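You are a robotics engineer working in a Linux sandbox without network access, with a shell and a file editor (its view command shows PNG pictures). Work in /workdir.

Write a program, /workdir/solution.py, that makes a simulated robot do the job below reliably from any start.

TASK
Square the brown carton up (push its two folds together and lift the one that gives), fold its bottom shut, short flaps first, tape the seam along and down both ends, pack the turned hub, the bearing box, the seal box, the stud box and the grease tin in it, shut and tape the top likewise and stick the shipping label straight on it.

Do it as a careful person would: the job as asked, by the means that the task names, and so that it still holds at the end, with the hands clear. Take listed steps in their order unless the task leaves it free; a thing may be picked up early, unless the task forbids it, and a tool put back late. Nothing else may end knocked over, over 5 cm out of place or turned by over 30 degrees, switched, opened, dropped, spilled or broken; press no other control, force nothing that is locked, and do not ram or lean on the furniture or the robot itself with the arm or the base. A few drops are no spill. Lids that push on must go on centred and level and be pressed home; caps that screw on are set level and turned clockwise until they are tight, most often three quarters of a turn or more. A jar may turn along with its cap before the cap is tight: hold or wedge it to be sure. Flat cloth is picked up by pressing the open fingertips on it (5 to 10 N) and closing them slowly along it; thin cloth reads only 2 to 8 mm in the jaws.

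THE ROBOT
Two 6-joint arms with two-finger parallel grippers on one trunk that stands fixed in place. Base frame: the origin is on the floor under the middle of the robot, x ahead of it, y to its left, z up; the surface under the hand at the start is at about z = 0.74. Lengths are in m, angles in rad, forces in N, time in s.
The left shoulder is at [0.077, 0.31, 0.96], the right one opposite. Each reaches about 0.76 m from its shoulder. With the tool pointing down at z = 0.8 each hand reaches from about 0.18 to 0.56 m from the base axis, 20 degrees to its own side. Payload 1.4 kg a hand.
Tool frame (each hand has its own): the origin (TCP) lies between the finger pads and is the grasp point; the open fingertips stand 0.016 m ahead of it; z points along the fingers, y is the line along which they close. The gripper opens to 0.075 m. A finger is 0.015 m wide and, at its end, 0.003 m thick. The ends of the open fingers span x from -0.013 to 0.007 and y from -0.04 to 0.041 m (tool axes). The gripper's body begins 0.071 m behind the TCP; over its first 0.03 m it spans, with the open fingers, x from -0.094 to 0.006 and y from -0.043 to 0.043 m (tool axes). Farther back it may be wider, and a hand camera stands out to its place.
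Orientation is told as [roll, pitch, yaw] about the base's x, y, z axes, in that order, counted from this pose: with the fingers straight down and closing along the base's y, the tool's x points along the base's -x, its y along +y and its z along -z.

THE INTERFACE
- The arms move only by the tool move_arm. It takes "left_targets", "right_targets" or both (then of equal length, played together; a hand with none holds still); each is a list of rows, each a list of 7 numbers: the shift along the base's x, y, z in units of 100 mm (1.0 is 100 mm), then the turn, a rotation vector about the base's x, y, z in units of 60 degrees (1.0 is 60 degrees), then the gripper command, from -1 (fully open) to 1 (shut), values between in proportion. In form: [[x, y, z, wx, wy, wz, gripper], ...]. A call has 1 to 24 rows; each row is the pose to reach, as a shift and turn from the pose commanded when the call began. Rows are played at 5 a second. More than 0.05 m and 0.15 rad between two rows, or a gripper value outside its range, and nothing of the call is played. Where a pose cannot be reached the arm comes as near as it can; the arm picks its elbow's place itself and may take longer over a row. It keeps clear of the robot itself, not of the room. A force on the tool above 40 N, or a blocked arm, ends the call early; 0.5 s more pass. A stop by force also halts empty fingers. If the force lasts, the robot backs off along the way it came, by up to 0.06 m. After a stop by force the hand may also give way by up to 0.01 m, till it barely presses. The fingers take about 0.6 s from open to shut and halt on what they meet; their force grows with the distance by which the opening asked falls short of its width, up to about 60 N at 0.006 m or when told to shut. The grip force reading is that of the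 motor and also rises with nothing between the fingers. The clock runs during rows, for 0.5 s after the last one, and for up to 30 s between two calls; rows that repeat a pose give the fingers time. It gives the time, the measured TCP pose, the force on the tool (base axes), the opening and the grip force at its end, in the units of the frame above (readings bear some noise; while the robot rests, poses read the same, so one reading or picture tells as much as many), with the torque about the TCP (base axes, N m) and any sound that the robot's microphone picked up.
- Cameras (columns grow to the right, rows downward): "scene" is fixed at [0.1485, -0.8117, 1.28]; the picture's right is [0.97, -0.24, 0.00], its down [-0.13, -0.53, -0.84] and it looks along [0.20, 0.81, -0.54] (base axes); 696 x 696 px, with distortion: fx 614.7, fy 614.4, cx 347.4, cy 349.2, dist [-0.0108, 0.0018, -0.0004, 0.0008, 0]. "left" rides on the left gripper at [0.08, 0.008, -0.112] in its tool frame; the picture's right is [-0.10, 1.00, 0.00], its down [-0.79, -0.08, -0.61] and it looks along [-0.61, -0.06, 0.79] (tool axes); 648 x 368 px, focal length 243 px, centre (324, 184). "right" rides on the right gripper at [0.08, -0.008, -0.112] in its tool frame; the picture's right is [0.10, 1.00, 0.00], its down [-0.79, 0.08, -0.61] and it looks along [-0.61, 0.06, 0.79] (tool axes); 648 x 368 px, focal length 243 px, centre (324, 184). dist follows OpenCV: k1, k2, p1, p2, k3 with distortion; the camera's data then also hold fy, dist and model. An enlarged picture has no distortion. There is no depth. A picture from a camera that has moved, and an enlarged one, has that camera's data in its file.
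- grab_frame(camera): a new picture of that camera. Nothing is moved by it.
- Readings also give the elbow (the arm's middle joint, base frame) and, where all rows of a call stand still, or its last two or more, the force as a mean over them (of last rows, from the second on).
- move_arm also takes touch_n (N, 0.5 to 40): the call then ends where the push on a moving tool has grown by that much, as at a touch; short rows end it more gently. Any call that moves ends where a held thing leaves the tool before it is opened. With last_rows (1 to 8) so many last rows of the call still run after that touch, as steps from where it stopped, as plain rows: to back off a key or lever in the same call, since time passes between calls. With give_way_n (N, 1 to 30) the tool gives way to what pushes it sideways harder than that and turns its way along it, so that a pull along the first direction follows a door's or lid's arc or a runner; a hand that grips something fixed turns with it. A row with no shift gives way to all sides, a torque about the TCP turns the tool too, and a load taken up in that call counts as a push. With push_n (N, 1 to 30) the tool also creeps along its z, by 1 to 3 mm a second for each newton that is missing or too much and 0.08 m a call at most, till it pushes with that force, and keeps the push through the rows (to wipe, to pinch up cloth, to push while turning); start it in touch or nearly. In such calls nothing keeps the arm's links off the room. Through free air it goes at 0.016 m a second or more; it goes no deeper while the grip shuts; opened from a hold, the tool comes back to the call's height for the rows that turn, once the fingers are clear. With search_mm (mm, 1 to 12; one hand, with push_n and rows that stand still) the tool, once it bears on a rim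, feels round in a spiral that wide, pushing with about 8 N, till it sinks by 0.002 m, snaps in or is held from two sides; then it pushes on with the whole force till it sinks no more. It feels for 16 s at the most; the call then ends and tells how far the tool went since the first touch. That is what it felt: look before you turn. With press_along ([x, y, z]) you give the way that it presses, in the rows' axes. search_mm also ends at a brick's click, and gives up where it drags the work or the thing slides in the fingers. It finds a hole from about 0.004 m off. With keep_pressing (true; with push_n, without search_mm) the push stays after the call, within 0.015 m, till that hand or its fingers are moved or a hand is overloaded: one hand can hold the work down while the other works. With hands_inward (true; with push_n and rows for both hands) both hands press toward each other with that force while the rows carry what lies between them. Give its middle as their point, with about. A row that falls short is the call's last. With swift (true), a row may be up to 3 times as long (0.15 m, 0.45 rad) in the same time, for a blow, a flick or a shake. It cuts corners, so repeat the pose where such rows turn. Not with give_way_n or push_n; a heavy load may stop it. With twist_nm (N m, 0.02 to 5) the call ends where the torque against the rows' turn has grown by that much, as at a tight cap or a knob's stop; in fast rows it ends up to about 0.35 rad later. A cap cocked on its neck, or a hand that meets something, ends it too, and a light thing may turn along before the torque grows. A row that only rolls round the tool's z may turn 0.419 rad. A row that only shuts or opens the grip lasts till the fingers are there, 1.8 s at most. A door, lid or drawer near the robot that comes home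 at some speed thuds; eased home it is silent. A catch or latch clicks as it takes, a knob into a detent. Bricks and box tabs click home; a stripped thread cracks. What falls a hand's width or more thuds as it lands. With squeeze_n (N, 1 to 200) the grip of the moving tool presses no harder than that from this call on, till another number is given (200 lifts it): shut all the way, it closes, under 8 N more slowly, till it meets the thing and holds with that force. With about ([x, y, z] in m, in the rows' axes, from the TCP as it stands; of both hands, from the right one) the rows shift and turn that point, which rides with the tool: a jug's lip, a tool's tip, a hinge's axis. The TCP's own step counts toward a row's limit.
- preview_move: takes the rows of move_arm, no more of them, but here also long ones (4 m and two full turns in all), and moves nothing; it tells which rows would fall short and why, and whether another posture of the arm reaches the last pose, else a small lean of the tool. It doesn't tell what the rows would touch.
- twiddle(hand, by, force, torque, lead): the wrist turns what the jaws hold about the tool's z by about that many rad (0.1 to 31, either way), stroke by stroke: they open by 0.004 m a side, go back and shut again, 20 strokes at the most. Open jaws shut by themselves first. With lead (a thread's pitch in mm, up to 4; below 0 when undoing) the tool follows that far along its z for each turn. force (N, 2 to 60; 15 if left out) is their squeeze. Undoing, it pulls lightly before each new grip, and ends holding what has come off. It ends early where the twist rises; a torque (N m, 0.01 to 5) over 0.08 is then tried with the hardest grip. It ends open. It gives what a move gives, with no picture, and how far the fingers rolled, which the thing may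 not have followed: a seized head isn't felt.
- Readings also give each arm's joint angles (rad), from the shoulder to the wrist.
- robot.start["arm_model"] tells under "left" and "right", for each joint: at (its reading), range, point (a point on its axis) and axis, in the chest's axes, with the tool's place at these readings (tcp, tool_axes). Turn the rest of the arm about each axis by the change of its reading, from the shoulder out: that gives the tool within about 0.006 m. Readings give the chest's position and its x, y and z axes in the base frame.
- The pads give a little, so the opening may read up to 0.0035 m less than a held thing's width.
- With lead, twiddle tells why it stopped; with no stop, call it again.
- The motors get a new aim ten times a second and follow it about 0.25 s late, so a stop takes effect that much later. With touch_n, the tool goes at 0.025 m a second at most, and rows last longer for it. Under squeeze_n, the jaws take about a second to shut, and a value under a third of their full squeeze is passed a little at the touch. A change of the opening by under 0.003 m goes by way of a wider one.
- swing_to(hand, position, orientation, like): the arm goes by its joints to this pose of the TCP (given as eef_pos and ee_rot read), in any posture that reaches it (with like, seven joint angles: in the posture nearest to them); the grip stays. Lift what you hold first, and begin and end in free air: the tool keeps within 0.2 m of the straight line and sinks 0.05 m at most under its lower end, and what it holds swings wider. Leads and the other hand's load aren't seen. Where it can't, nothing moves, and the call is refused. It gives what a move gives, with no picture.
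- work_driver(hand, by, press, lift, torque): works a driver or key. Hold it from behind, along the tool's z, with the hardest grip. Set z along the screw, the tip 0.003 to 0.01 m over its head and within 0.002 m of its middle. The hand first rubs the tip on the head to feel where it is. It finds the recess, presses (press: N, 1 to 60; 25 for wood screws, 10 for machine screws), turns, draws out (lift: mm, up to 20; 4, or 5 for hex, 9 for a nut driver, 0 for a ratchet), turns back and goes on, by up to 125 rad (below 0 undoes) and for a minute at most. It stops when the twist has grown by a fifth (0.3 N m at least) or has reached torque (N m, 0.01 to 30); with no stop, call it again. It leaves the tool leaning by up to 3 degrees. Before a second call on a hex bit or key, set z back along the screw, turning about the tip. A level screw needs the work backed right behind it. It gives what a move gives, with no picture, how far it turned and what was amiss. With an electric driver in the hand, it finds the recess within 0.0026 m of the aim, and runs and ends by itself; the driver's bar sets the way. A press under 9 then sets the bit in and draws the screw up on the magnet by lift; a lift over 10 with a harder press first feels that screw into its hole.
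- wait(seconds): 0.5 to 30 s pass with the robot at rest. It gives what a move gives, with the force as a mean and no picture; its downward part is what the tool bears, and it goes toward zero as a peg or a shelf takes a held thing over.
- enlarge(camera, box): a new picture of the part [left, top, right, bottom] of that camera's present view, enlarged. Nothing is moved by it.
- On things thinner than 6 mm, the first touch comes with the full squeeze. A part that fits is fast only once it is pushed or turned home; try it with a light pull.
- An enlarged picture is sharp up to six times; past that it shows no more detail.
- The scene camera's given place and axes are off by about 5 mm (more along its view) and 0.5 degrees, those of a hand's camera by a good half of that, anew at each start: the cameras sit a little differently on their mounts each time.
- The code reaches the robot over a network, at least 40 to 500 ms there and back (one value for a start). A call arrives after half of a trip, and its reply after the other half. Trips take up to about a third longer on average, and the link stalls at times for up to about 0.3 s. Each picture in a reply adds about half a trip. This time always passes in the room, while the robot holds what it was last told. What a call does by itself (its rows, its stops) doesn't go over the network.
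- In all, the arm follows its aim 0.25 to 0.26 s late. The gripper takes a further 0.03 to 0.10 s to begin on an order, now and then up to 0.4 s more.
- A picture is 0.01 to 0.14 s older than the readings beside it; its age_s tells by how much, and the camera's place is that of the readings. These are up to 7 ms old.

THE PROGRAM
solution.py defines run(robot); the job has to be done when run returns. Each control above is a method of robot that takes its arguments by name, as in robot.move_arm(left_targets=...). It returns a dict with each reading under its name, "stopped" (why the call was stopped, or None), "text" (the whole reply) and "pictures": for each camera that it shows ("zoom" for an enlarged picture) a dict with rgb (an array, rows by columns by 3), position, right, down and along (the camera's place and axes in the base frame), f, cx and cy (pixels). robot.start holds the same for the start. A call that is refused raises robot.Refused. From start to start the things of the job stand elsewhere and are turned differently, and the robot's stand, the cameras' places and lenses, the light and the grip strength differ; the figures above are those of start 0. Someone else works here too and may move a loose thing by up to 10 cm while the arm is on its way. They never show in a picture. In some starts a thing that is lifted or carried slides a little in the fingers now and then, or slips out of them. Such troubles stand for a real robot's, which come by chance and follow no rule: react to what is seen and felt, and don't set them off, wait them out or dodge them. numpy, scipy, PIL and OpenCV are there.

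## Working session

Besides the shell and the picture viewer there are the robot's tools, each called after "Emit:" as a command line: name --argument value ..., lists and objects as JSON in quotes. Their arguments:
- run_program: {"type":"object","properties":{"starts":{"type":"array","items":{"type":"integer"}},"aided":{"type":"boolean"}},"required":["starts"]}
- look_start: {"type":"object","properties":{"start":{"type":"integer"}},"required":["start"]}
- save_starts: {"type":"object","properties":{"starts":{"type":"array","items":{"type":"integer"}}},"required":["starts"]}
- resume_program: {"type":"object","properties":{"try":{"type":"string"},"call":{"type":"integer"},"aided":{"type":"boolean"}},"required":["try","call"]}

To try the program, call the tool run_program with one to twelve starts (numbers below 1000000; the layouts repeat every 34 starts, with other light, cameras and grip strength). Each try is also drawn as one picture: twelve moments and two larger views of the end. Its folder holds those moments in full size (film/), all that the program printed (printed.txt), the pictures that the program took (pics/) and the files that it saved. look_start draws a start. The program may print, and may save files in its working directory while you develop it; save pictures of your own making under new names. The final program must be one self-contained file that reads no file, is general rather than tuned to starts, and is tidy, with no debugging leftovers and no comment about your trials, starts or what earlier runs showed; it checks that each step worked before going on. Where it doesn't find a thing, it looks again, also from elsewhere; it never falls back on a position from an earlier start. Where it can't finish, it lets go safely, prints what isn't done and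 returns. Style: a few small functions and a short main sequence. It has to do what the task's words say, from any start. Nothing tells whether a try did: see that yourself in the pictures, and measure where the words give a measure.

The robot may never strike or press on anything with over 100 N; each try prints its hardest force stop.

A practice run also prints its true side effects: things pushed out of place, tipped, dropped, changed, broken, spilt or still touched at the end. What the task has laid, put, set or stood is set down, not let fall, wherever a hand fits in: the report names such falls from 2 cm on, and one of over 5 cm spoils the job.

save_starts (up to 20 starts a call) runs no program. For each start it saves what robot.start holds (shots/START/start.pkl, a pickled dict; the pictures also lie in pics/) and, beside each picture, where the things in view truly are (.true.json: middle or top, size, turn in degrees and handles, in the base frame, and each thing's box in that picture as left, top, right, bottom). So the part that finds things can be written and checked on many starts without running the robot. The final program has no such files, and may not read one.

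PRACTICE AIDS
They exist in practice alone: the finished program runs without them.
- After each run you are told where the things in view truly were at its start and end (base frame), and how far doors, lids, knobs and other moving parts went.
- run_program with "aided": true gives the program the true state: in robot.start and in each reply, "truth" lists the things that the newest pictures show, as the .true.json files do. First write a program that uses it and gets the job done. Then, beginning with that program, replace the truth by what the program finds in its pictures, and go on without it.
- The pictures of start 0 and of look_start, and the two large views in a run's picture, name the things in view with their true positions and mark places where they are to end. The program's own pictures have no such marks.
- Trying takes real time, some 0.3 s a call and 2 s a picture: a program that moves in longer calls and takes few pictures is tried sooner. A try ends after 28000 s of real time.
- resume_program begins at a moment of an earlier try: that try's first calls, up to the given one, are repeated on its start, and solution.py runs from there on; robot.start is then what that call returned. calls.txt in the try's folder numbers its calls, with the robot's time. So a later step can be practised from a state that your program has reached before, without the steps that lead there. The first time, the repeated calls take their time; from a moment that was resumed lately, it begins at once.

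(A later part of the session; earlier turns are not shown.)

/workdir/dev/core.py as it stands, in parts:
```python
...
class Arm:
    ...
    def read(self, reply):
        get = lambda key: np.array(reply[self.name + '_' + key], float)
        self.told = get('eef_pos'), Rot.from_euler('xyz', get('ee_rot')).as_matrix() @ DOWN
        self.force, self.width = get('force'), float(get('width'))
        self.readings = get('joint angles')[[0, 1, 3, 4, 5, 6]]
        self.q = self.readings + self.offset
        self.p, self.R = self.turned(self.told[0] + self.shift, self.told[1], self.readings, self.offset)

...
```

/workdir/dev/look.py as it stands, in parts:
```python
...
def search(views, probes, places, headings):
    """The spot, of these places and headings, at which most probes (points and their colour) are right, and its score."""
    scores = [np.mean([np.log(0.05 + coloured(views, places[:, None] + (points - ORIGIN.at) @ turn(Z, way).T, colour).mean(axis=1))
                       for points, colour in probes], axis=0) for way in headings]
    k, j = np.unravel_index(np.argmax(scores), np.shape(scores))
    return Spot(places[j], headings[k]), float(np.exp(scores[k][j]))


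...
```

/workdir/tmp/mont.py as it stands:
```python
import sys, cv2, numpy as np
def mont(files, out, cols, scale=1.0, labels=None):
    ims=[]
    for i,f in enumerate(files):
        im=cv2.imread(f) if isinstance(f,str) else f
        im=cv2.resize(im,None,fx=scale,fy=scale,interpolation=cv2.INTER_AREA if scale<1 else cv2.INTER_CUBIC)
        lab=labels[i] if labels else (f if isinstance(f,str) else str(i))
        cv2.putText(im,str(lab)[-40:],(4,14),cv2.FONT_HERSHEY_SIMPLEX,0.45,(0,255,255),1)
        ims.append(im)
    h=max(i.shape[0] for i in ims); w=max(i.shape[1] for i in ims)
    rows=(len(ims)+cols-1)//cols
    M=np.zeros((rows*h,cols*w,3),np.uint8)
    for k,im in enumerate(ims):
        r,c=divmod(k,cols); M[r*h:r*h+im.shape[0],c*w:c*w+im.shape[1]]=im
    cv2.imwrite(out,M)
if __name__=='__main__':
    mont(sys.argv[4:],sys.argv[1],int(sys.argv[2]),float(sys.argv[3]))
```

```bash
cd /workdir; cat dev/see.py dev/main.py dev/final_run.py dev/dev_run.py
```

```text
LOOKOUTS = (((0.30, 0.22, 0.99, -5, 0, 0), (0.28, -0.52, 0.98, -15, 0, 0)),
            ((0.42, 0.16, 0.95, -65, 15, 0), (0.38, -0.42, 0.95, 60, 15, 0)),
            ((0.33, 0.02, 0.95, -35, 15, 35), (0.32, -0.30, 0.93, 0, 25, -30)),
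            ((0.30, 0.30, 1.00, 0, 10, 0), (0.32, -0.06, 0.97, 25, 5, -10)),
            ((0.38, 0.20, 1.00, -15, 30, 0), (0.36, -0.49, 1.00, -32, 30, 0)))


def look_round(rig, up=0.0):
    """Views of the whole table from several sides; a hand that holds something stays where it is."""
    views = []
    for poses in LOOKOUTS:
        free = {arm: Aim(vec(*pose[:3]) + up * Z, facing(*pose[3:]), OPEN) for arm, pose in zip(rig.arms, poses) if not len(arm.held)}
        rig.travel(free)
        views += [rig.eyes.hand(arm) for arm in free]
    return views + [rig.eyes.fixed()]


def seek(rig, what, finder, at, arms):
    """What a finder makes of the views from here, or else of views from all round."""
    for up in (None, 0.06, 0.1):
        if up and any(arm.aim.push.any() for arm in rig.arms):
            raise Upset(f'the {what} is hidden')
        views = look_round(rig, up) if up else [rig.eyes.close_up(at)] + [rig.eyes.hand(arm) for arm in arms]
        if what != 'carton':
            if up:
                note_carton(rig, find_carton(views, [rig.carton], False) or rig.carton)
            for view in views:
                for name in {'carton', *['roll', 'handle'] * (what in GOODS)} & set(rig.blocks):
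                    view.hide(cuboid(rig.blocks[name]))
        found = finder(views)
        if found is not None:
            return found
    raise Stuck(f'the {what} is not to be seen')


def note_carton(rig, carton):
    rig.carton, rig.blocks['carton'], rig.boards = carton, carton.hull(), carton.boards()
    check_carton(rig)  # DEV
    return carton


def see_carton(rig, *guesses):
    guesses = guesses or (rig.carton,)
    middle, loose = guesses[0].spot(0, 0, guesses[0].middle), np.any([guess.flaps[:4] != rig.carton.flaps[:4] for guess in guesses], axis=0)
    return note_carton(rig, seek(rig, 'carton', lambda views: find_carton(views, guesses, loose), middle, rig.arms))


def note_gun(rig, gun):
    rig.gun = gun
    rig.blocks.update(roll=gun.block((0.17, 0.125, 0.06), 0.068), handle=gun.block((0.14, 0.024, 0.046), -0.085, -0.017))
    check_spot(rig, 'red tape gun', gun)  # DEV
    return gun


def see_gun(rig, guess):
    def finder(views):
        views[1].doubt[2] = 0.009
        if len(views) > 3:
            return find_gun(views, table_places(0.02), range(-180, 180, 15))
        return find_gun(views, around(guess, 0.13, 0.015), guess.heading + np.arange(-45, 46, 15))
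    return note_gun(rig, seek(rig, 'tape gun', finder, guess.at, [rig.right]))


def note_label(rig, label):
    rig.label = label
    rig.blocks.update(feeder=label.block((0.123, 0.126, 0.079), 0.036), label=label.block((0.034, 0.066, 0.079), -0.035))
    check_spot(rig, 'shipping label', label.moved(degrees=-90))  # DEV
    return label


def see_label(rig, guess):
    finder = lambda views: find_label(views, around(guess, 0.12, 0.012), guess.heading + np.arange(-30, 31, 15))
    return note_label(rig, seek(rig, 'label', finder, guess.at, [rig.left]))


def label_views(rig, at):
    held, rig.left.held = rig.left.held, rig.left.held[:0]
    views = [rig.eyes.close_up(at, 0.3), rig.eyes.hand(rig.right)]
    rig.left.held = held
    return views


def see_held_label(rig, guess, z):
    """Where the label hangs over the table, as the left hand holds its near end at a height."""
    label, quality = fit_label(label_views(rig, guess(0, 0, z)), guess, z, 26, 8)
    log('note held label q%.2f' % quality, ((label.at - guess.at) @ guess.R * 1000).round(), round(label.heading - guess.heading, 1)); check_spot(rig, 'shipping label', label.moved(degrees=-90))  # DEV
    if quality < 0.25:
        rig.left.work_with(FINGERTIP)
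        raise Upset('the label is not in the hand')
    return label


def see_laid_label(rig):
    guess, z = see_carton(rig).spot.moved(0, LABEL_BERTH), rig.carton.rim + 0.002
    label, quality = fit_label(label_views(rig, guess(0, 0, z)), guess, z, 0, 1)
    log('note laid label q%.2f' % quality, ((label.at - guess.at) @ guess.R * 1000).round(), round(label.heading - guess.heading, 1), TRUTH.get('shipping label'), TRUTH.get('brown carton', {}).get('yaw'))  # DEV
    if quality < 0.3:
        raise Stuck('the label is not to be seen on the carton')
    return label


def note_good(rig, name, spot):
    rig.goods[name], rig.blocks[name] = spot, spot.block(GOODS[name])
    check_spot(rig, name, spot)  # DEV
    return spot


def open_places(rig, places, but=()):
    """Those of the places that lie on the free table and on no known thing."""
    return clear_of(within(places, rig.low + 0.015, rig.high - (0.045, 0.015)), rig.others(('table', 'label', *but)))


def see_good(rig, name, guess, arm):
    def finder(views):
        places = around(guess, 0.13, 0.008) if len(views) < 4 else table_places(0.012)
        return find_good(views, name, open_places(rig, places, [name]))
    return note_good(rig, name, seek(rig, name, finder, guess.at, [arm]))


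def take_stock(rig, views):
    """Set the cameras and arms right by the flat carton's outline and find all things; tells whether all were found."""
    carton, found = find_flat(views)
    log('flat q %.2f' % found.quality)  # DEV
    if found.quality < 0.55:
        return False
    views = rig.eyes.learn(found.errors, views)
    rig.note(rig.reply)
    for arm in rig.arms:
        arm.reset(OPEN)
    gun = find_gun(views, table_places(0.02), range(-180, 180, 15))
    label = find_label(views, table_places(0.015), range(-45, 46, 15))
    if gun is None or label is None:
        return False
    note_carton(rig, carton), note_gun(rig, gun), note_label(rig, label)
    rig.low, rig.high = free_table(views, carton.spot, [carton.hull(), label.block((0.15, 0.12, 0.07), 0.02)])
    rig.blocks['table'] = Block(vec(rig.low[0] + 0.4, 0, TABLE - 0.1), np.eye(3), vec(0.4, 1, 0.1))
    rig.blocks['leaflet'] = Block(vec(rig.high[0] + 0.145, 0, TABLE + 0.1), turn(Y, 20), vec(0.1, 1, 0.18))
    log('table', rig.low, rig.high)  # DEV
    for name in PAINT:
        spot = find_good(views, name, open_places(rig, table_places(0.012), [name]))
        if spot is None:
            return False
        note_good(rig, name, spot)
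    return True


def survey(rig):
    first = [rig.eyes.view(rig.robot.start['pictures'][name], arm) for name, arm in (('scene', None), ('left', rig.left), ('right', rig.right))]
    if not (take_stock(rig, first + look_round(rig)) or any(take_stock(rig, look_round(rig, up)) for up in (0.0, 0.04))):
        raise Stuck('not all things of the job are to be seen')


def make_room(rig):
    """Put the tape gun and the goods out of the way of the work."""
    rig.gun_rest = gun_rest(rig)
    move_gun(rig, rig.gun_rest)
    stow(rig, plan_stations(rig))


def turn_upright(rig):
    for _ in range(2):
        roll_over(rig, rig.folding)


def put_gun_back(rig):
    park(rig, rig.left)
    move_gun(rig, rig.gun_home or rig.gun)


def let_go(rig):
    """Set down what the hands hold and take them away from the work."""
    with suppress(Stuck, rig.robot.Refused):
        withdraw(rig)
        if rig.grasp:
            lay_gun(rig, rig.gun_rest)
        for arm in rig.arms:
            if len(arm.held):
                set_down(rig, arm)
    with suppress(Stuck, rig.robot.Refused):
        park(rig, *rig.arms)


STEPS = (('find the things', survey),
         ('make room', make_room),
         ('square the carton up', square),
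         ('stand it bottom up', lambda rig: roll_over(rig, rig.folding)),
         ('fold the short bottom flaps', fold_shorts),
         ('fold the long bottom flaps', fold_longs),
         ('tape the bottom', tape),
         ('turn the carton upright', turn_upright),
         ('pack the goods', pack),
         ('fold the short top flaps', fold_shorts),
         ('fold the long top flaps', fold_longs),
         ('tape the top', tape),
         ('stick the label on', stick_label),
         ('put the tape gun back', put_gun_back))


def run(robot):
    rig, undone = Rig(robot), [task for task, _ in STEPS]
    try:
        for task, step in STEPS:
            step(rig)
            undone.remove(task)
    except Exception as trouble:
        print(f'Stopped: {trouble}. Not done: {", ".join(undone)}.')
    let_go(rig)


NAMES = 'survey room square stand short long tape flip pack short2 long2 tape2 label home park'.split()
def run(robot):
    run_steps(robot, list(zip(NAMES, [step for _, step in STEPS] + [let_go])))
```

```bash
cd /workdir; for s in 308 309 310 315 325 326 329 330 334; do echo "--- $s"; grep -E '^(note|move slide|shot [0-9]+_right [12])' runs/074_start$s/trace.txt | grep -v -E '^note [0-9]+ [0-9]+ r|note square the carton up stopped|held label' | sed -E "s/\{'name.*//" | awk '/^shot/{l=$0;next} /^note tape \[/{gsub(/note tape/,""); t=t $0; n++; if(n%3==0){print "  tape" t; t=""}; next} {print} END{print l}' | cut -c1-190; done
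```

```text
--- 308
move slide left stud box [0.549 0.077 0.74 ] 25.0 0.07
  tape [23 22 22 22 22 21 22 22 22 22] [16 15 15] [23 23 20]
note pack the turned hub the turned hub is not in the hand
note pack the seal box the seal box has been moved
  tape [23 22 23 22 22 22 22 22 22 23] [17 17 17] [23 22 22]
note pinch (0, 68, 90) 0.07
note laid label q0.91 [-3. -1.  0.] 1.2 
note laid label q0.91 [-4.  0.  0.] 1.1 
shot 831_right 2 tur -3,-25,18 t0 bea 69,6,17 t0 sea -68,9,18 t0 stu 5,35,20 t3 gre 12,26,47 t3
--- 309
note move the turned hub aside stopped in row 3 (left hand): the held thing left the tool; the commanded pose is now the measured one
  tape [21 20 20 20 20 20 20 21 21 22] [12 12 12] [22 21 19]
note pack the bearing box stopped in row 3 (left hand): the held thing left the tool; the commanded pose is now the measured one
  tape [21 20 21 20 20 20 20 20 21 21] [15 15 16] [14 12 10]
note pinch (0, 68, -90) 0.07
note laid label q0.82 [ 1. -2.  0.] 1.1 
note laid label q0.81 [ 1. -2.  0.] 1.0 
shot 937_right 2 tur 7,-27,20 t4 bea 73,9,17 t0 sea -63,12,18 t0 stu 7,38,20 t3 gre 7,29,47 t3
--- 310
move slide right stud box [ 0.643 -0.269  0.74 ] 38.0 0.07
move slide right stud box [ 0.661 -0.271  0.74 ] 38.0 0.07
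move slide right stud box [ 0.639 -0.315  0.74 ] 38.0 0.07
  tape [23 22 22 22 22 22 23 24 23 23] [16 16 15] [23 23 21]
  tape [23 23 23 23 23 22 23 23 23 22] [17 18 17] [21 20 16]
note pinch (-15, 68, 90) 0.07
note laid label q0.91 [-2.  1.  0.] 0.7 
note laid label q0.90 [-5.  1.  0.] 0.8 
shot 774_right 2 tur 4,-31,18 t0 bea 76,-4,17 t0 sea -78,-4,18 t0 stu -3,28,21 t0 gre 5,17,48 t0
--- 315
  tape [21 21 20 20 21 21 20 21 21 22] [12 12 14] [24 23 23]
  tape [21 21 21 21 21 21 21 21 21 21] [ 6 18 18] [22 21 19]
  tape [21 21 21 21 21 21 21 21 21 22] [ 4 18 18] [21 21 20]
  tape [21 21 21 21 21 21 21 22 21 21] [17 17 19] [22 20 20]
note pinch (0, 75, -90) 0.07
note laid label q0.91 [-2. -3.  0.] -0.1 
note laid label q0.91 [-2. -3.  0.] -0.1 
shot 690_right 2 tur 5,-28,18 t0 bea 68,5,17 t0 sea -77,1,18 t0 stu -1,32,21 t0 gre 4,24,48 t0
--- 325
note turn the carton over the carton has been moved
note fold the long flaps the left hand is held up
  tape [21 20 20 20 20 20 20 20 21 21] [13 15 15] [22 21 20]
  tape [21 21 21 21 21 21 21 21 21 19] [18 18 18] [12 10  6]
  tape [21 21 21 21 21 21 21 20 21 19] [17 18 19] [13 11 11]
note pinch (0, 68, -90) 0.07
note laid label q0.91 [-3.  1.  0.] 0.3 
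note laid label q0.91 [-3.  1.  0.] 0.0 
shot 673_right 2 tur 4,-25,18 t0 bea 76,2,17 t0 sea -76,4,18 t0 stu -2,36,21 t0 gre 6,24,48 t0
--- 326
  tape [21 21 22 22  0  0  0  0 19 23] [18 18 17] [22 23 22]
  tape [21 21 21 21 21 21 22 22 22 23] [18 18 18] [22 22 22]
  tape [21 22 22 22 22 22 22 22 23 22] [18 18 18] [22 21 19]
note pinch (0, 68, 90) 0.07
note laid label q0.91 [-4. -3.  0.] 1.2 
note laid label q0.91 [-5. -1.  0.] 1.6 
shot 862_right 2 tur 0,-29,18 t0 bea 64,1,17 t0 sea -76,3,18 t0 stu 1,32,21 t0 gre 4,23,48 t0
--- 329
note turn the carton over the carton has been moved
  tape [22 22 22 22 22 23 23 23 23 23] [16 18 18] [24 24 23]
  tape [23 22 23 23 23 23 23 23 23  0] [18 18 17] [23 22 22]
note pinch (0, 75, -90) 0.07
note laid label q0.91 [-3. -3.  0.] 0.6 
note laid label q0.91 [-3. -3.  0.] 0.5 
shot 687_right 2 tur -3,-34,20 t4 bea 71,1,17 t0 sea -76,3,18 t0 stu -3,28,21 t0 gre 2,22,48 t0
--- 330
move slide left stud box [0.5   0.055 0.74 ] 25.0 0.07
  tape [23 22 22  0  0  0  0  0  3 23] [16 16 16] [24 12  0]
  tape [23 22 23 22 22 23 23 23 23 24] [17 17 17] [23 22 23]
note pack the grease tin the grease tin has been moved
note tape the seam the long flaps do not go down
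  tape [22 22 23 23 23 23 23 23 23 23] [18 18 18] [23 22 21]
note pinch (0, 68, 90) 0.07
note laid label q0.91 [-7. -4.  0.] 1.3 
note laid label q0.91 [-7. -4.  0.] 1.4 
shot 833_right 2 tur -3,-29,18 t0 bea 77,4,17 t0 sea -70,3,18 t0 stu 1,31,21 t0 gre 5,24,48 t0
--- 334
move slide left stud box [0.492 0.056 0.74 ] 25.0 0.07
  tape [23 23 23 22 23 23 22 23 23 23] [17 16 17] [24 24 22]
note pack the stud box stopped in row 3 (left hand): the held thing left the tool; the commanded pose is now the measured one
  tape [22 23 22 23 23  0  0  0 14 23] [18 18 17] [23 22 21]
  tape [21 22 22 23 23 23 23 23 22 23] [18 17 18] [22 22 20]
note pinch (0, 75, -90) 0.07
note laid label q0.91 [-3. -3.  0.] 0.9 
note laid label q0.91 [-4. -3.  0.] 0.9 
shot 746_right 2 tur 2,-30,19 t0 bea 73,2,17 t0 sea -74,6,18 t0 stu 3,33,20 t3 gre 5,23,47 t3
```

```bash
cd /workdir; f(){ d=runs/074_start$1; k=$(grep -B1 -E '^note tape \[' $d/trace.txt | grep -E '^shot' | sed -n "$2p" | sed -E 's/shot ([0-9]+)_.*/\1/'); echo $d/pics/$((k-2))_zoom.png $d/pics/$((k-1))_left.png $d/pics/${k}_right.png; }; python3 tmp/mont.py tmp/m.png 3 0.8 $(f 329 2) $(f 315 2) $(f 325 2) $(f 326 1)
```

```text
(no output)
```

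View /workdir/tmp/m.png

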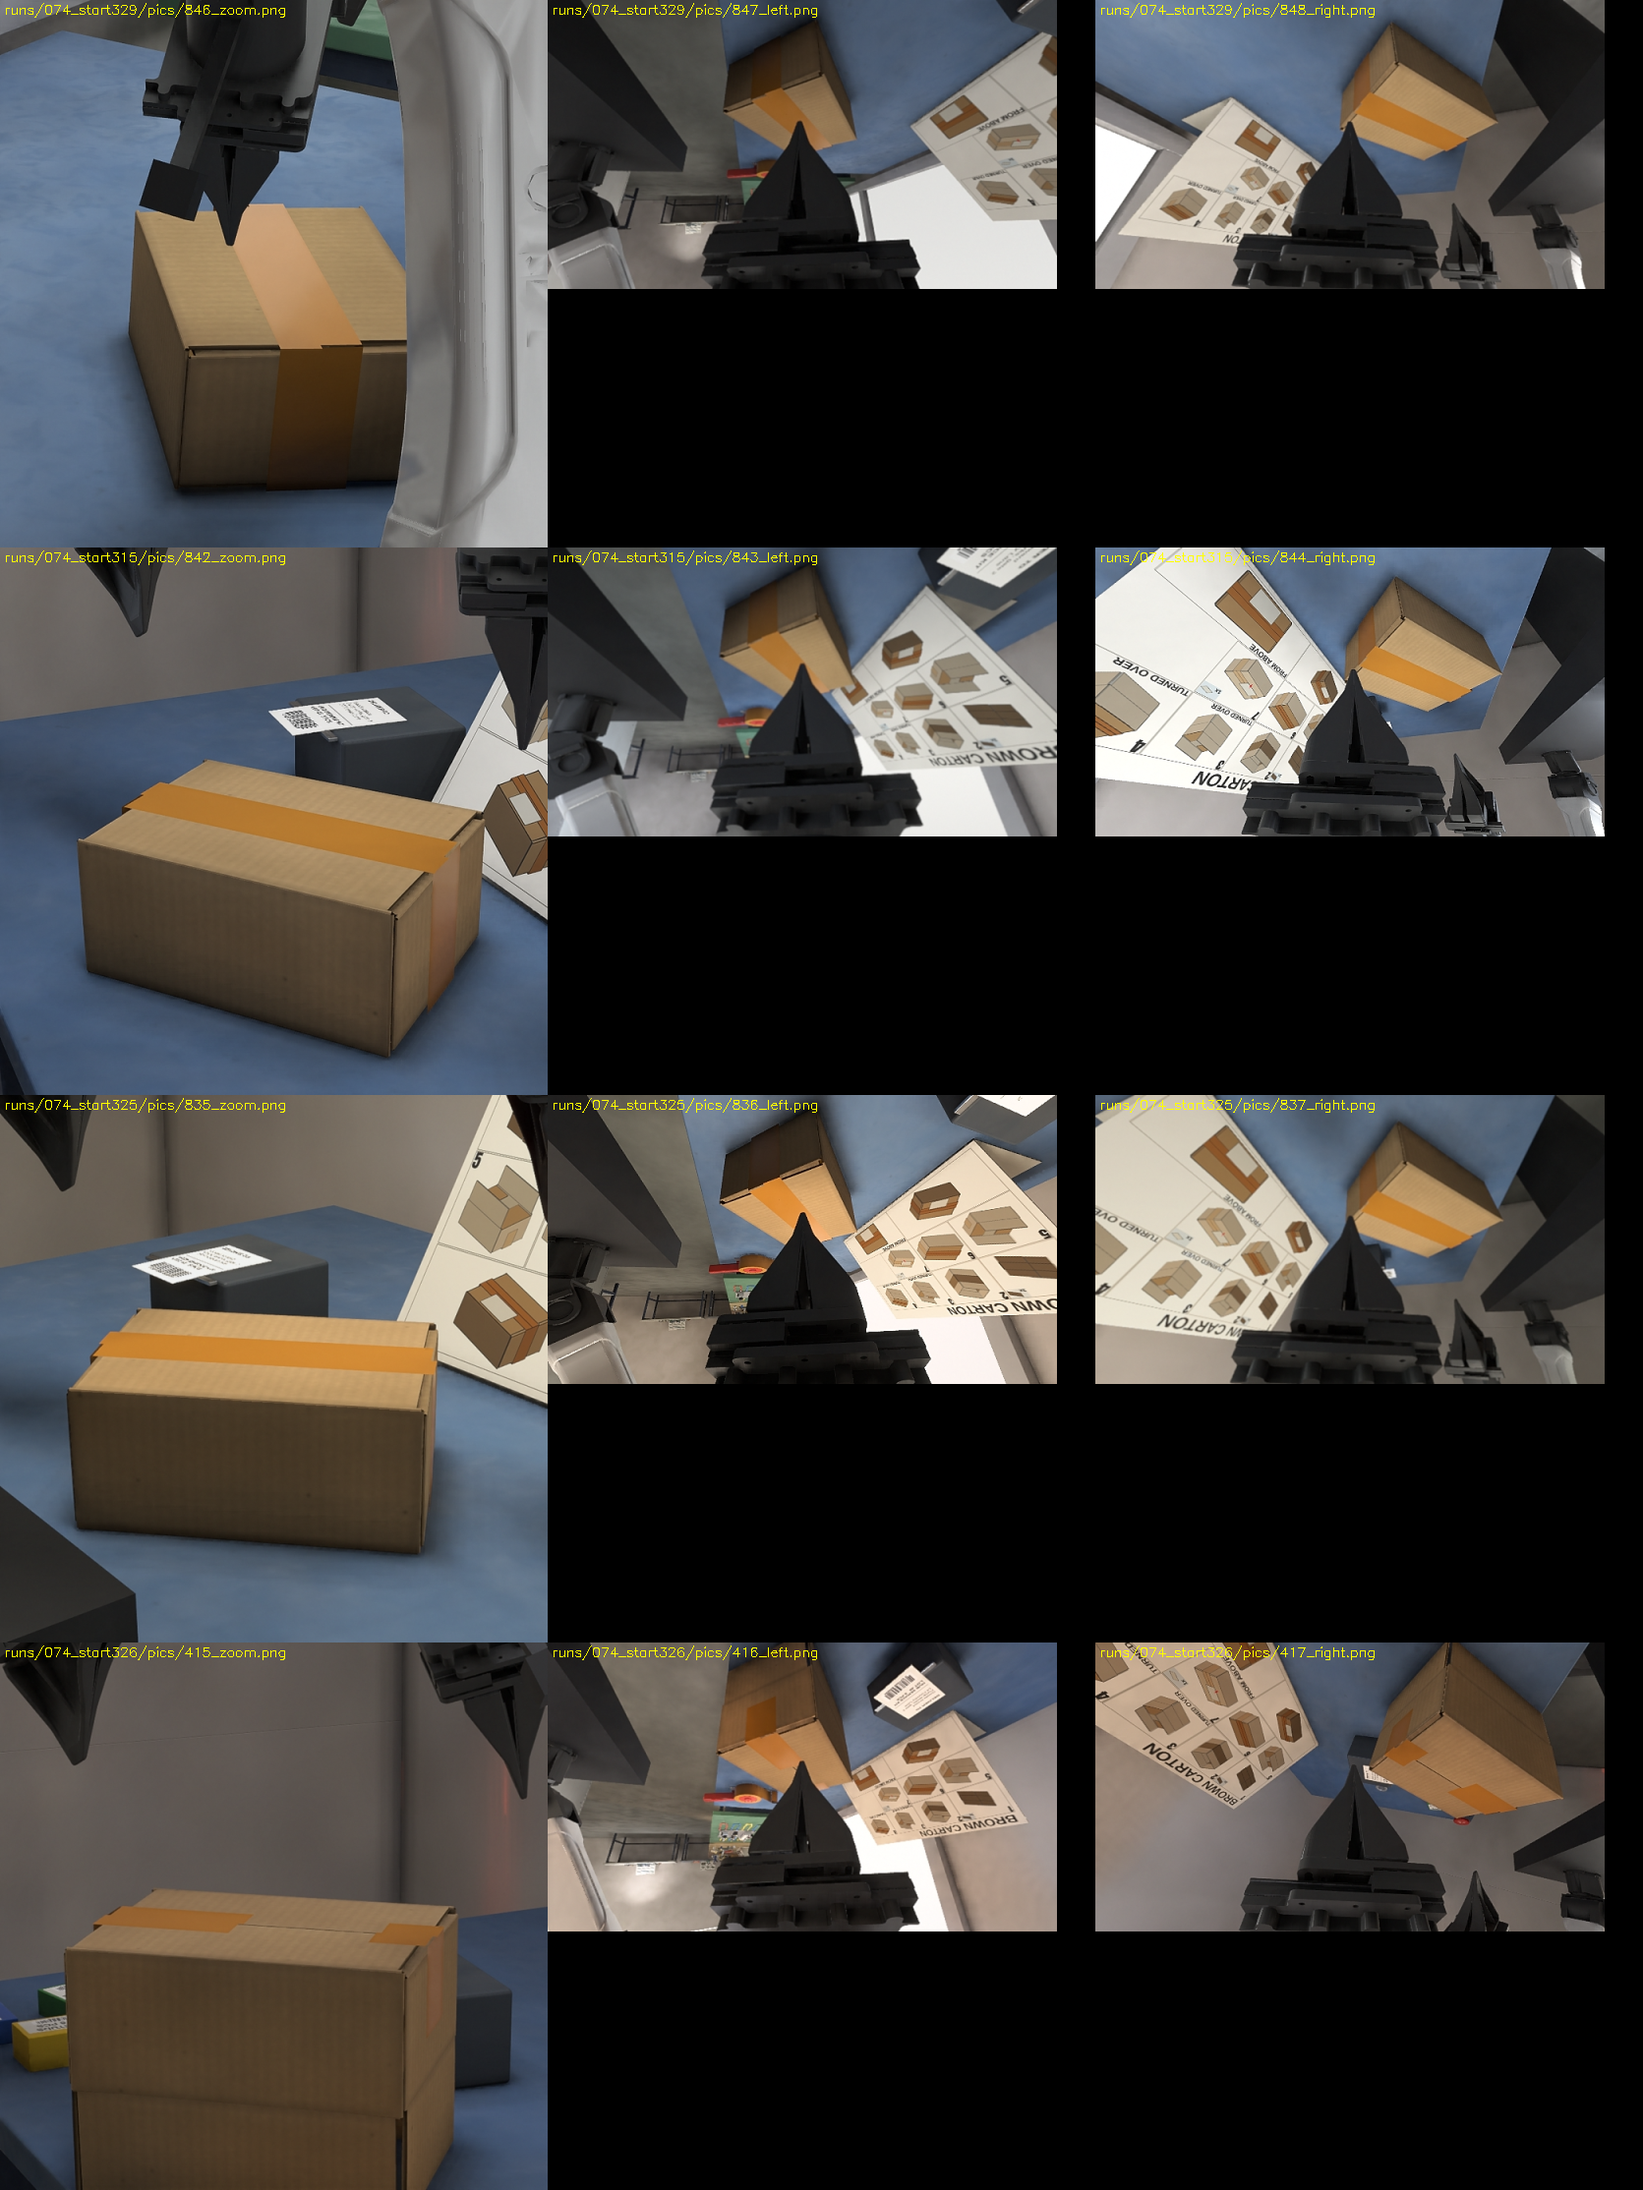

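```bash
cd /workdir; cat > tmp/f44.py <<'E'
import glob,re,numpy as np
for f in sorted(glob.glob('runs/06[78]*/trace.txt')+glob.glob('runs/07[24]*/trace.txt')):
    L=open(f).read().split('\n'); g=[];step=''; err=''; n=0
    for i,l in enumerate(L):
        if l.startswith('====='): step=l.split()[1]; n=0
        if l.startswith('## ') and 'err' in l: e=re.search(r'err (\S+)',l)[1]
        if l.startswith('gun at q0'): g=[]; err=e; n+=1
        if l.startswith('gun in hand'): gh=l[12:]
        if l.startswith('gun at q0'): gh0=gh
        m=re.match(r'gun \[(.*?)\] \[(.*?)\] ?(.*)',l)
        if m: g.append(([float(x) for x in m[1].split()],[float(x) for x in m[2].split()],m[3]))
        if l.startswith('note tape [') and L[i-1].startswith('shot') and len(g)>12:
            v=list(map(int,re.findall(r'-?\d+',l))); bad=sum(x<7 for x in v)
            if bad>1 or (n==1 and '074' in f):
                print(f[5:17],step,n,'GAP' if bad>1 else '   ',''.join('#' if x>6 else '.' for x in v[::-1]),err,gh0,'|',' '.join('%d,%d,%d%s'%(*p,'s' if 'snap' in h else 'r' if 'rip' in h else '') for p,F,h in g[5:12]))
E
python3 tmp/f44.py | sort -k4,4 | cut -c1-170
```

```text
074_start308 tape 1     ########## 2,3,-1 0.440 T-0.0 | 89,-1,9r 87,-2,8 68,-1,8r 33,2,8r 0,1,8r -39,-3,8r -51,-4,9r
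074_start308 tape2 1     ########## 6,-4,1 0.426 T0.1 | 90,0,12r 88,-1,12 65,0,12r 33,2,12r 3,0,11r -38,-3,12r -53,-5,11r
074_start309 tape 1     ########## 11,4,1 0.420 T0.5 | 89,-1,8r 87,-2,6 64,1,7r 31,2,7r -1,1,7r -33,-3,7r -50,-6,8r
074_start309 tape2 1     ########## 11,1,0 0.426 T0.4 | 91,-4,9r 84,-2,8 63,2,8r 33,1,8r -1,1,8r -31,-3,8r -51,-5,8r
074_start310 tape 1     ########## -2,-4,0 0.434 T1.6 | 91,-6,2 80,-4,2r 60,2,1r 33,1,1r 0,-1,2r -28,-2,1r -47,-5,3r
074_start310 tape2 1     ########## 3,-9,-0 0.469 T1.2 | 88,-5,2r 82,-3,1 61,0,1r 31,-1,1r 0,1,1r -26,-2,1r -45,-5,2r
074_start312 tape 1     ########## 7,-4,0 0.421 T0.5 | 92,-3,6r 81,-3,5r 61,2,6r 34,1,5 -1,1,6r -30,-3,6r -49,-4,6r
074_start312 tape2 1     ########## 8,-8,0 0.429 T1.8 | 90,-4,6r 83,-4,6 61,1,5r 31,1,6r -1,0,6r -29,-3,6r -50,-6,6r
074_start315 tape 1     ########## -4,1,-0 0.443 T0.4 | 90,-4,8r 83,-2,7r 62,0,7r 32,1,7 1,2,7r -31,-3,7r -47,-5,7r
074_start315 tape2 1     ########## -1,-4,-0 0.430 T0.4 | 89,-4,8r 84,-3,7r 63,2,7r 33,0,7r 1,1,7 -29,-3,7r -49,-5,7r
074_start325 tape 1     ########## 1,-2,0 0.416 T0.5 | 88,-5,7r 82,-2,6r 62,1,7r 34,2,7 2,1,7r -32,-4,8r -48,-4,7r
074_start325 tape2 1     ########## 6,-7,-0 0.440 T0.6 | 88,-4,6r 85,-2,6 63,1,6r 33,2,6r 1,1,6r -31,-3,7r -49,-7,7r
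074_start326 tape2 1     ########## 5,-6,-0 0.421 T-0.3 | 89,-4,6r 85,-1,5r 60,0,5r 33,2,5r 2,-1,5 -33,-4,5r -51,-3,6r
074_start328 tape 1     ########## -1,2,-0 0.408 T-0.6 | 89,0,10r 85,-3,9 66,0,9r 35,2,9r -1,1,9r -33,-4,9r -51,-5,9r
074_start329 tape 1     ########## -1,2,1 0.439 T0.6 | 93,-4,7r 83,1,6r 60,1,6r 31,-1,6r 3,0,6r -33,-4,7r -46,-5,7r
074_start330 tape2 1     ########## 3,-4,-0 0.426 T0.7 | 89,-4,6 84,-3,5r 62,0,5r 31,1,5r 1,0,5r -31,-2,5r -47,-4,6r
074_start334 tape 1     ########## 0,4,0 0.426 T0.6 | 88,-1,9 85,-1,8r 69,2,8r 34,2,8r 1,0,8r -35,-1,9r -51,-4,9r
074_start329 tape2 1     .######### 0,-3,-0 0.443 T1.4 | 90,-4,6r 82,-2,5r 62,2,5r 28,0,5r 0,-2,5r -28,-2,5r -46,-6,5r
068_start240 tape 1 GAP .......... 2,1,0 0.396 T5.4 | 88,-2,8 87,-2,7 66,2,7 33,1,7 0,1,7 -32,-3,7 -49,-4,6
068_start270 tape 1 GAP .......... -2,4,-1 0.404 T4.9 | 92,-4,5s 84,-1,4 62,1,4 33,1,4 0,1,4 -32,-5,4s -49,-7,4
074_start326 tape 1 GAP ##....#### 3,-1,-0 0.398 T3.0 | 87,-2,8r 84,-1,7r 67,3,7 29,1,7 1,1,7 -31,-2,7s -50,-5,7r
074_start330 tape 1 GAP #......### 0,1,-0 0.398 T6.8 | 92,0,8r 86,-3,6 62,0,7r 33,1,7 0,1,7 -36,-3,7s -50,-5,8r
074_start334 tape2 1 GAP ##...##### 4,-2,0 0.390 T5.3 | 90,1,11r 85,-3,9r 68,2,10 33,2,10 0,0,10 -33,-3,10s -52,-6,10r
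```

```bash
cd /workdir; cat tmp/off.py | head -40; head -40 tmp/p2_new.txt | cut -c1-170; cat tmp/p2.py
```

```text
import sys,pickle,os,json,time,glob
for f in ('core','eyes','rig','shapes','look','see')+tuple(os.environ.get('PARTS','box tape goods label plan').split()): exec(open('/workdir/dev/%s.py'%f).read())
np.set_printoptions(precision=3,suppress=True,linewidth=200)
log=check_carton=check_spot=lambda *a:None
def wrap(d,p): return (d+p/2)%p-p/2
EDGES=[.22,.22,.37,.32,.27,.32,.32,.27,.32,.22,.27,.27,.27,.22,.22,.32,.22,.32,.27,.22,.32,.22,.32,.27,.32,.32,.27,.27,.32,.32,.32,.27,.27,.27]
import re,collections
KNOWN={}
for _d in sorted(glob.glob('/workdir/runs/0[5-9]*_start*')):
    try: _m=re.findall(r'^table \[(.*)\] \[(.*)\]',open(_d+'/trace.txt').read(),re.M)
    except OSError: continue
    if _m: KNOWN[int(_d.split('start')[1])%34]=[float(x) for x in (_m[-1][0]+' '+_m[-1][1]).split()]
for _i,_v in KNOWN.items(): EDGES[_i]=_v[0]
def truth(i):
    T={}
    for c in ('scene','left','right'): T.update({v['name']:v for v in json.load(open('/workdir/shots/%d/pics/000_%s.true.json'%(i,c)))['things']})
    for d in glob.glob('/workdir/runs/047_start%d/survey.pkl'%(i+34)): T.update(pickle.load(open(d,'rb'))[2])
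    return T
def layout(i):
    st=pickle.load(open('/workdir/shots/%d/start.pkl'%i,'rb'))
    class Rb: start=st
    rig=Rig(Rb); T=truth(i); rig.goods={}; e=EDGES[i]
    if 'brown carton' in T: c=T['brown carton']; base=Spot(c['centre'],c['yaw'])
    else:
        c=T['brown carton back wall']['centre']; base=Spot((c[0],c[1]+.15),-90)
    note_carton(rig,flat_carton(base))
    g=T.get('red tape gun'); note_gun(rig,Spot(g['centre'],g['yaw']) if g else Spot((base.at[0]+.04,base.at[1]-.39),5)); rig.gun_home=rig.gun
    l=T['shipping label']; note_label(rig,Spot(l['centre'],wrap(l['yaw']+90,180)))
    for k in GOODS:
        if k in T: note_good(rig,k,Spot(T[k]['centre'],T[k]['yaw']))
    rig.low,rig.high=vec(e,-.95),vec(e+(.34 if i==0 else .38 if i==10 else .42),.35)
    if i in KNOWN: rig.high=vec(*KNOWN[i][2:])
    rig.blocks['table'] = Block(vec(rig.low[0] + 0.4, 0, TABLE - 0.1), np.eye(3), vec(0.4, 1, 0.1))
    rig.blocks['leaflet'] = Block(vec(rig.high[0] + 0.145, 0, TABLE + 0.1), turn(Y, 20), vec(0.1, 1, 0.18))
    return rig
0 .22 .41,-.17,-90 e.02 | .41,-.17,-85 e.06 | .38,-.20,-50 e.06 | 4s
1 .22 .43,-.19,-110 e.07 | .41,-.17,-85 e.06 | .38,-.20,-50 e.06 | 2s
2 .37 .52,-.23,-110 e.03 | .50,-.17,-75 e-.03 | .47,-.20,-42 e-.01 | lab .49,-.14,-42 e.04 29s
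3 .32 .47,-.17,-90 e.07 | .45,-.17,-75 e.05 | .46,-.16,-42 e.06 | 18s
4 .27 .41,-.31,-110 e.01 | .37,-.21,-85 e.06 | .40,-.22,-50 e.06 | 7s
5 .32 .47,-.17,-110 e.07 | .45,-.17,-75 e.05 | .46,-.18,-42 e.06 | 19s
6 .32 .47,-.27,-110 e.04 | .45,-.17,-75 e.05 | .46,-.18,-42 e.06 | 15s
7 .27 .43,-.17,-90 e.07 | .41,-.17,-85 e.06 | .40,-.22,-50 e.06 | 1s
8 .32 .47,-.23,-110 e.07 | .45,-.17,-75 e.05 | .46,-.18,-42 e.06 | 17s
9 .22 .43,-.23,-100 e.03 | .41,-.17,-75 e.06 | .38,-.20,-50 e.06 | 6s
10 .31 .46,-.21,-90 e.07 | .44,-.17,-75 e.05 | .45,-.18,-42 e.06 | 18s
11 .22 .43,-.17,-90 e.07 | .41,-.17,-85 e.06 | .38,-.20,-50 e.06 | 1s
12 .27 .41,-.17,-80 e.07 | .41,-.17,-85 e.06 | .40,-.22,-50 e.06 | 2s
13 .22 .43,-.17,-90 e.07 | .41,-.17,-85 e.06 | .38,-.20,-50 e.06 | 2s
14 .22 .43,-.17,-90 e.07 | .41,-.17,-85 e.06 | .38,-.20,-50 e.06 | 2s
15 .32 .47,-.17,-100 e.07 | .45,-.17,-75 e.05 | .46,-.18,-42 e.06 | 31s
16 .22 .43,-.17,-90 e.07 | .41,-.17,-85 e.06 | .38,-.20,-50 e.06 | 2s
17 .36 .51,-.19,-100 e.07 | .49,-.17,-75 e.01 | .48,-.16,-42 e-.00 | lab .50,-.10,-42 e.06 32s
18 .32 .51,-.29,-120 e-.03 | .45,-.17,-75 e.05 | .46,-.18,-42 e.06 | 17s
19 .22 .43,-.21,-90 e.07 | .39,-.19,-85 e.06 | .38,-.20,-50 e.06 | 4s
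20 .32 .47,-.25,-110 e.04 | .45,-.19,-75 e.05 | .46,-.18,-42 e.06 | 16s
21 .22 .41,-.27,-120 e.07 | .37,-.25,-75 e.06 | .38,-.20,-50 e.06 | 23s
22 .32 .47,-.31,-110 e-.09 | .45,-.21,-75 e.04 | .46,-.18,-42 e.06 | 12s
23 .27 .43,-.19,-100 e.07 | .41,-.17,-85 e.06 | .40,-.22,-50 e.06 | 2s
24 .32 .51,-.31,-120 e-.03 | .45,-.23,-75 e.02 | .46,-.18,-42 e.06 | 22s
25 .27 .43,-.17,-90 e.07 | .41,-.17,-85 e.06 | .40,-.22,-50 e.06 | 1s
26 .27 .43,-.17,-90 e.07 | .41,-.17,-85 e.06 | .40,-.22,-50 e.06 | 1s
27 .27 .43,-.17,-80 e.07 | .41,-.17,-85 e.06 | .40,-.22,-50 e.06 | 2s
28 .32 .47,-.19,-90 e.07 | .45,-.17,-75 e.05 | .46,-.18,-42 e.06 | 34s
29 .27 .43,-.17,-90 e.07 | .41,-.17,-85 e.06 | .40,-.22,-50 e.06 | 2s
30 .27 .43,-.17,-90 e.07 | .41,-.17,-85 e.06 | .40,-.22,-50 e.06 | 2s
31 .32 .47,-.17,-90 e.07 | .45,-.17,-75 e.05 | .46,-.18,-42 e.06 | 32s
32 .27 .43,-.23,-110 e.07 | .41,-.17,-85 e.06 | .40,-.22,-50 e.06 | 4s
33 .27 .43,-.17,-90 e.07 | .41,-.17,-85 e.06 | .40,-.22,-50 e.06 | 1s

real	3m19.596s
user	5m23.506s
sys	0m0.363s
exec(open('tmp/off.py').read())
import multiprocessing as mp
def one(i):
    global log
    out=[]; log=lambda *a: out.append(' '.join(map(str,a)))
    rig=layout(i); t=time.time()
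    rig.rest=gun_rest(rig); note_gun(rig,rig.rest); out.clear()
    zones=plan_stations(rig)
    pickle.dump(([(s.at,s.heading) for s in (rig.rest,rig.opening,rig.folding,rig.taping)],[tuple(z) for z in zones]),open('tmp/plan_%d.pkl'%i,'wb'))
    for k in GOODS: rig.blocks.pop(k,None)
    note_carton(rig,both_ends_up(rig.taping)[1].bent(range(4),90)); s,e=labelling_station(rig)
    return '%d %.2f %s lab %.2f,%.2f,%.0f e%.2f %.0fs'%(i,rig.low[0],' '.join(out)[5:],*s.at[:2],s.heading,e,time.time()-t) if s.off(rig.taping)>.001 or e<.06 else '%d %.2f %s %.0fs'%(i,rig.low[0],' '.join(out)[5:],time.time()-t)
if __name__=='__main__':
    ids=list(map(int,sys.argv[1:])) or range(34)
    with mp.Pool(2) as p:
        for r in p.imap(one,ids): print(r.replace('0.','.'),flush=True)
```

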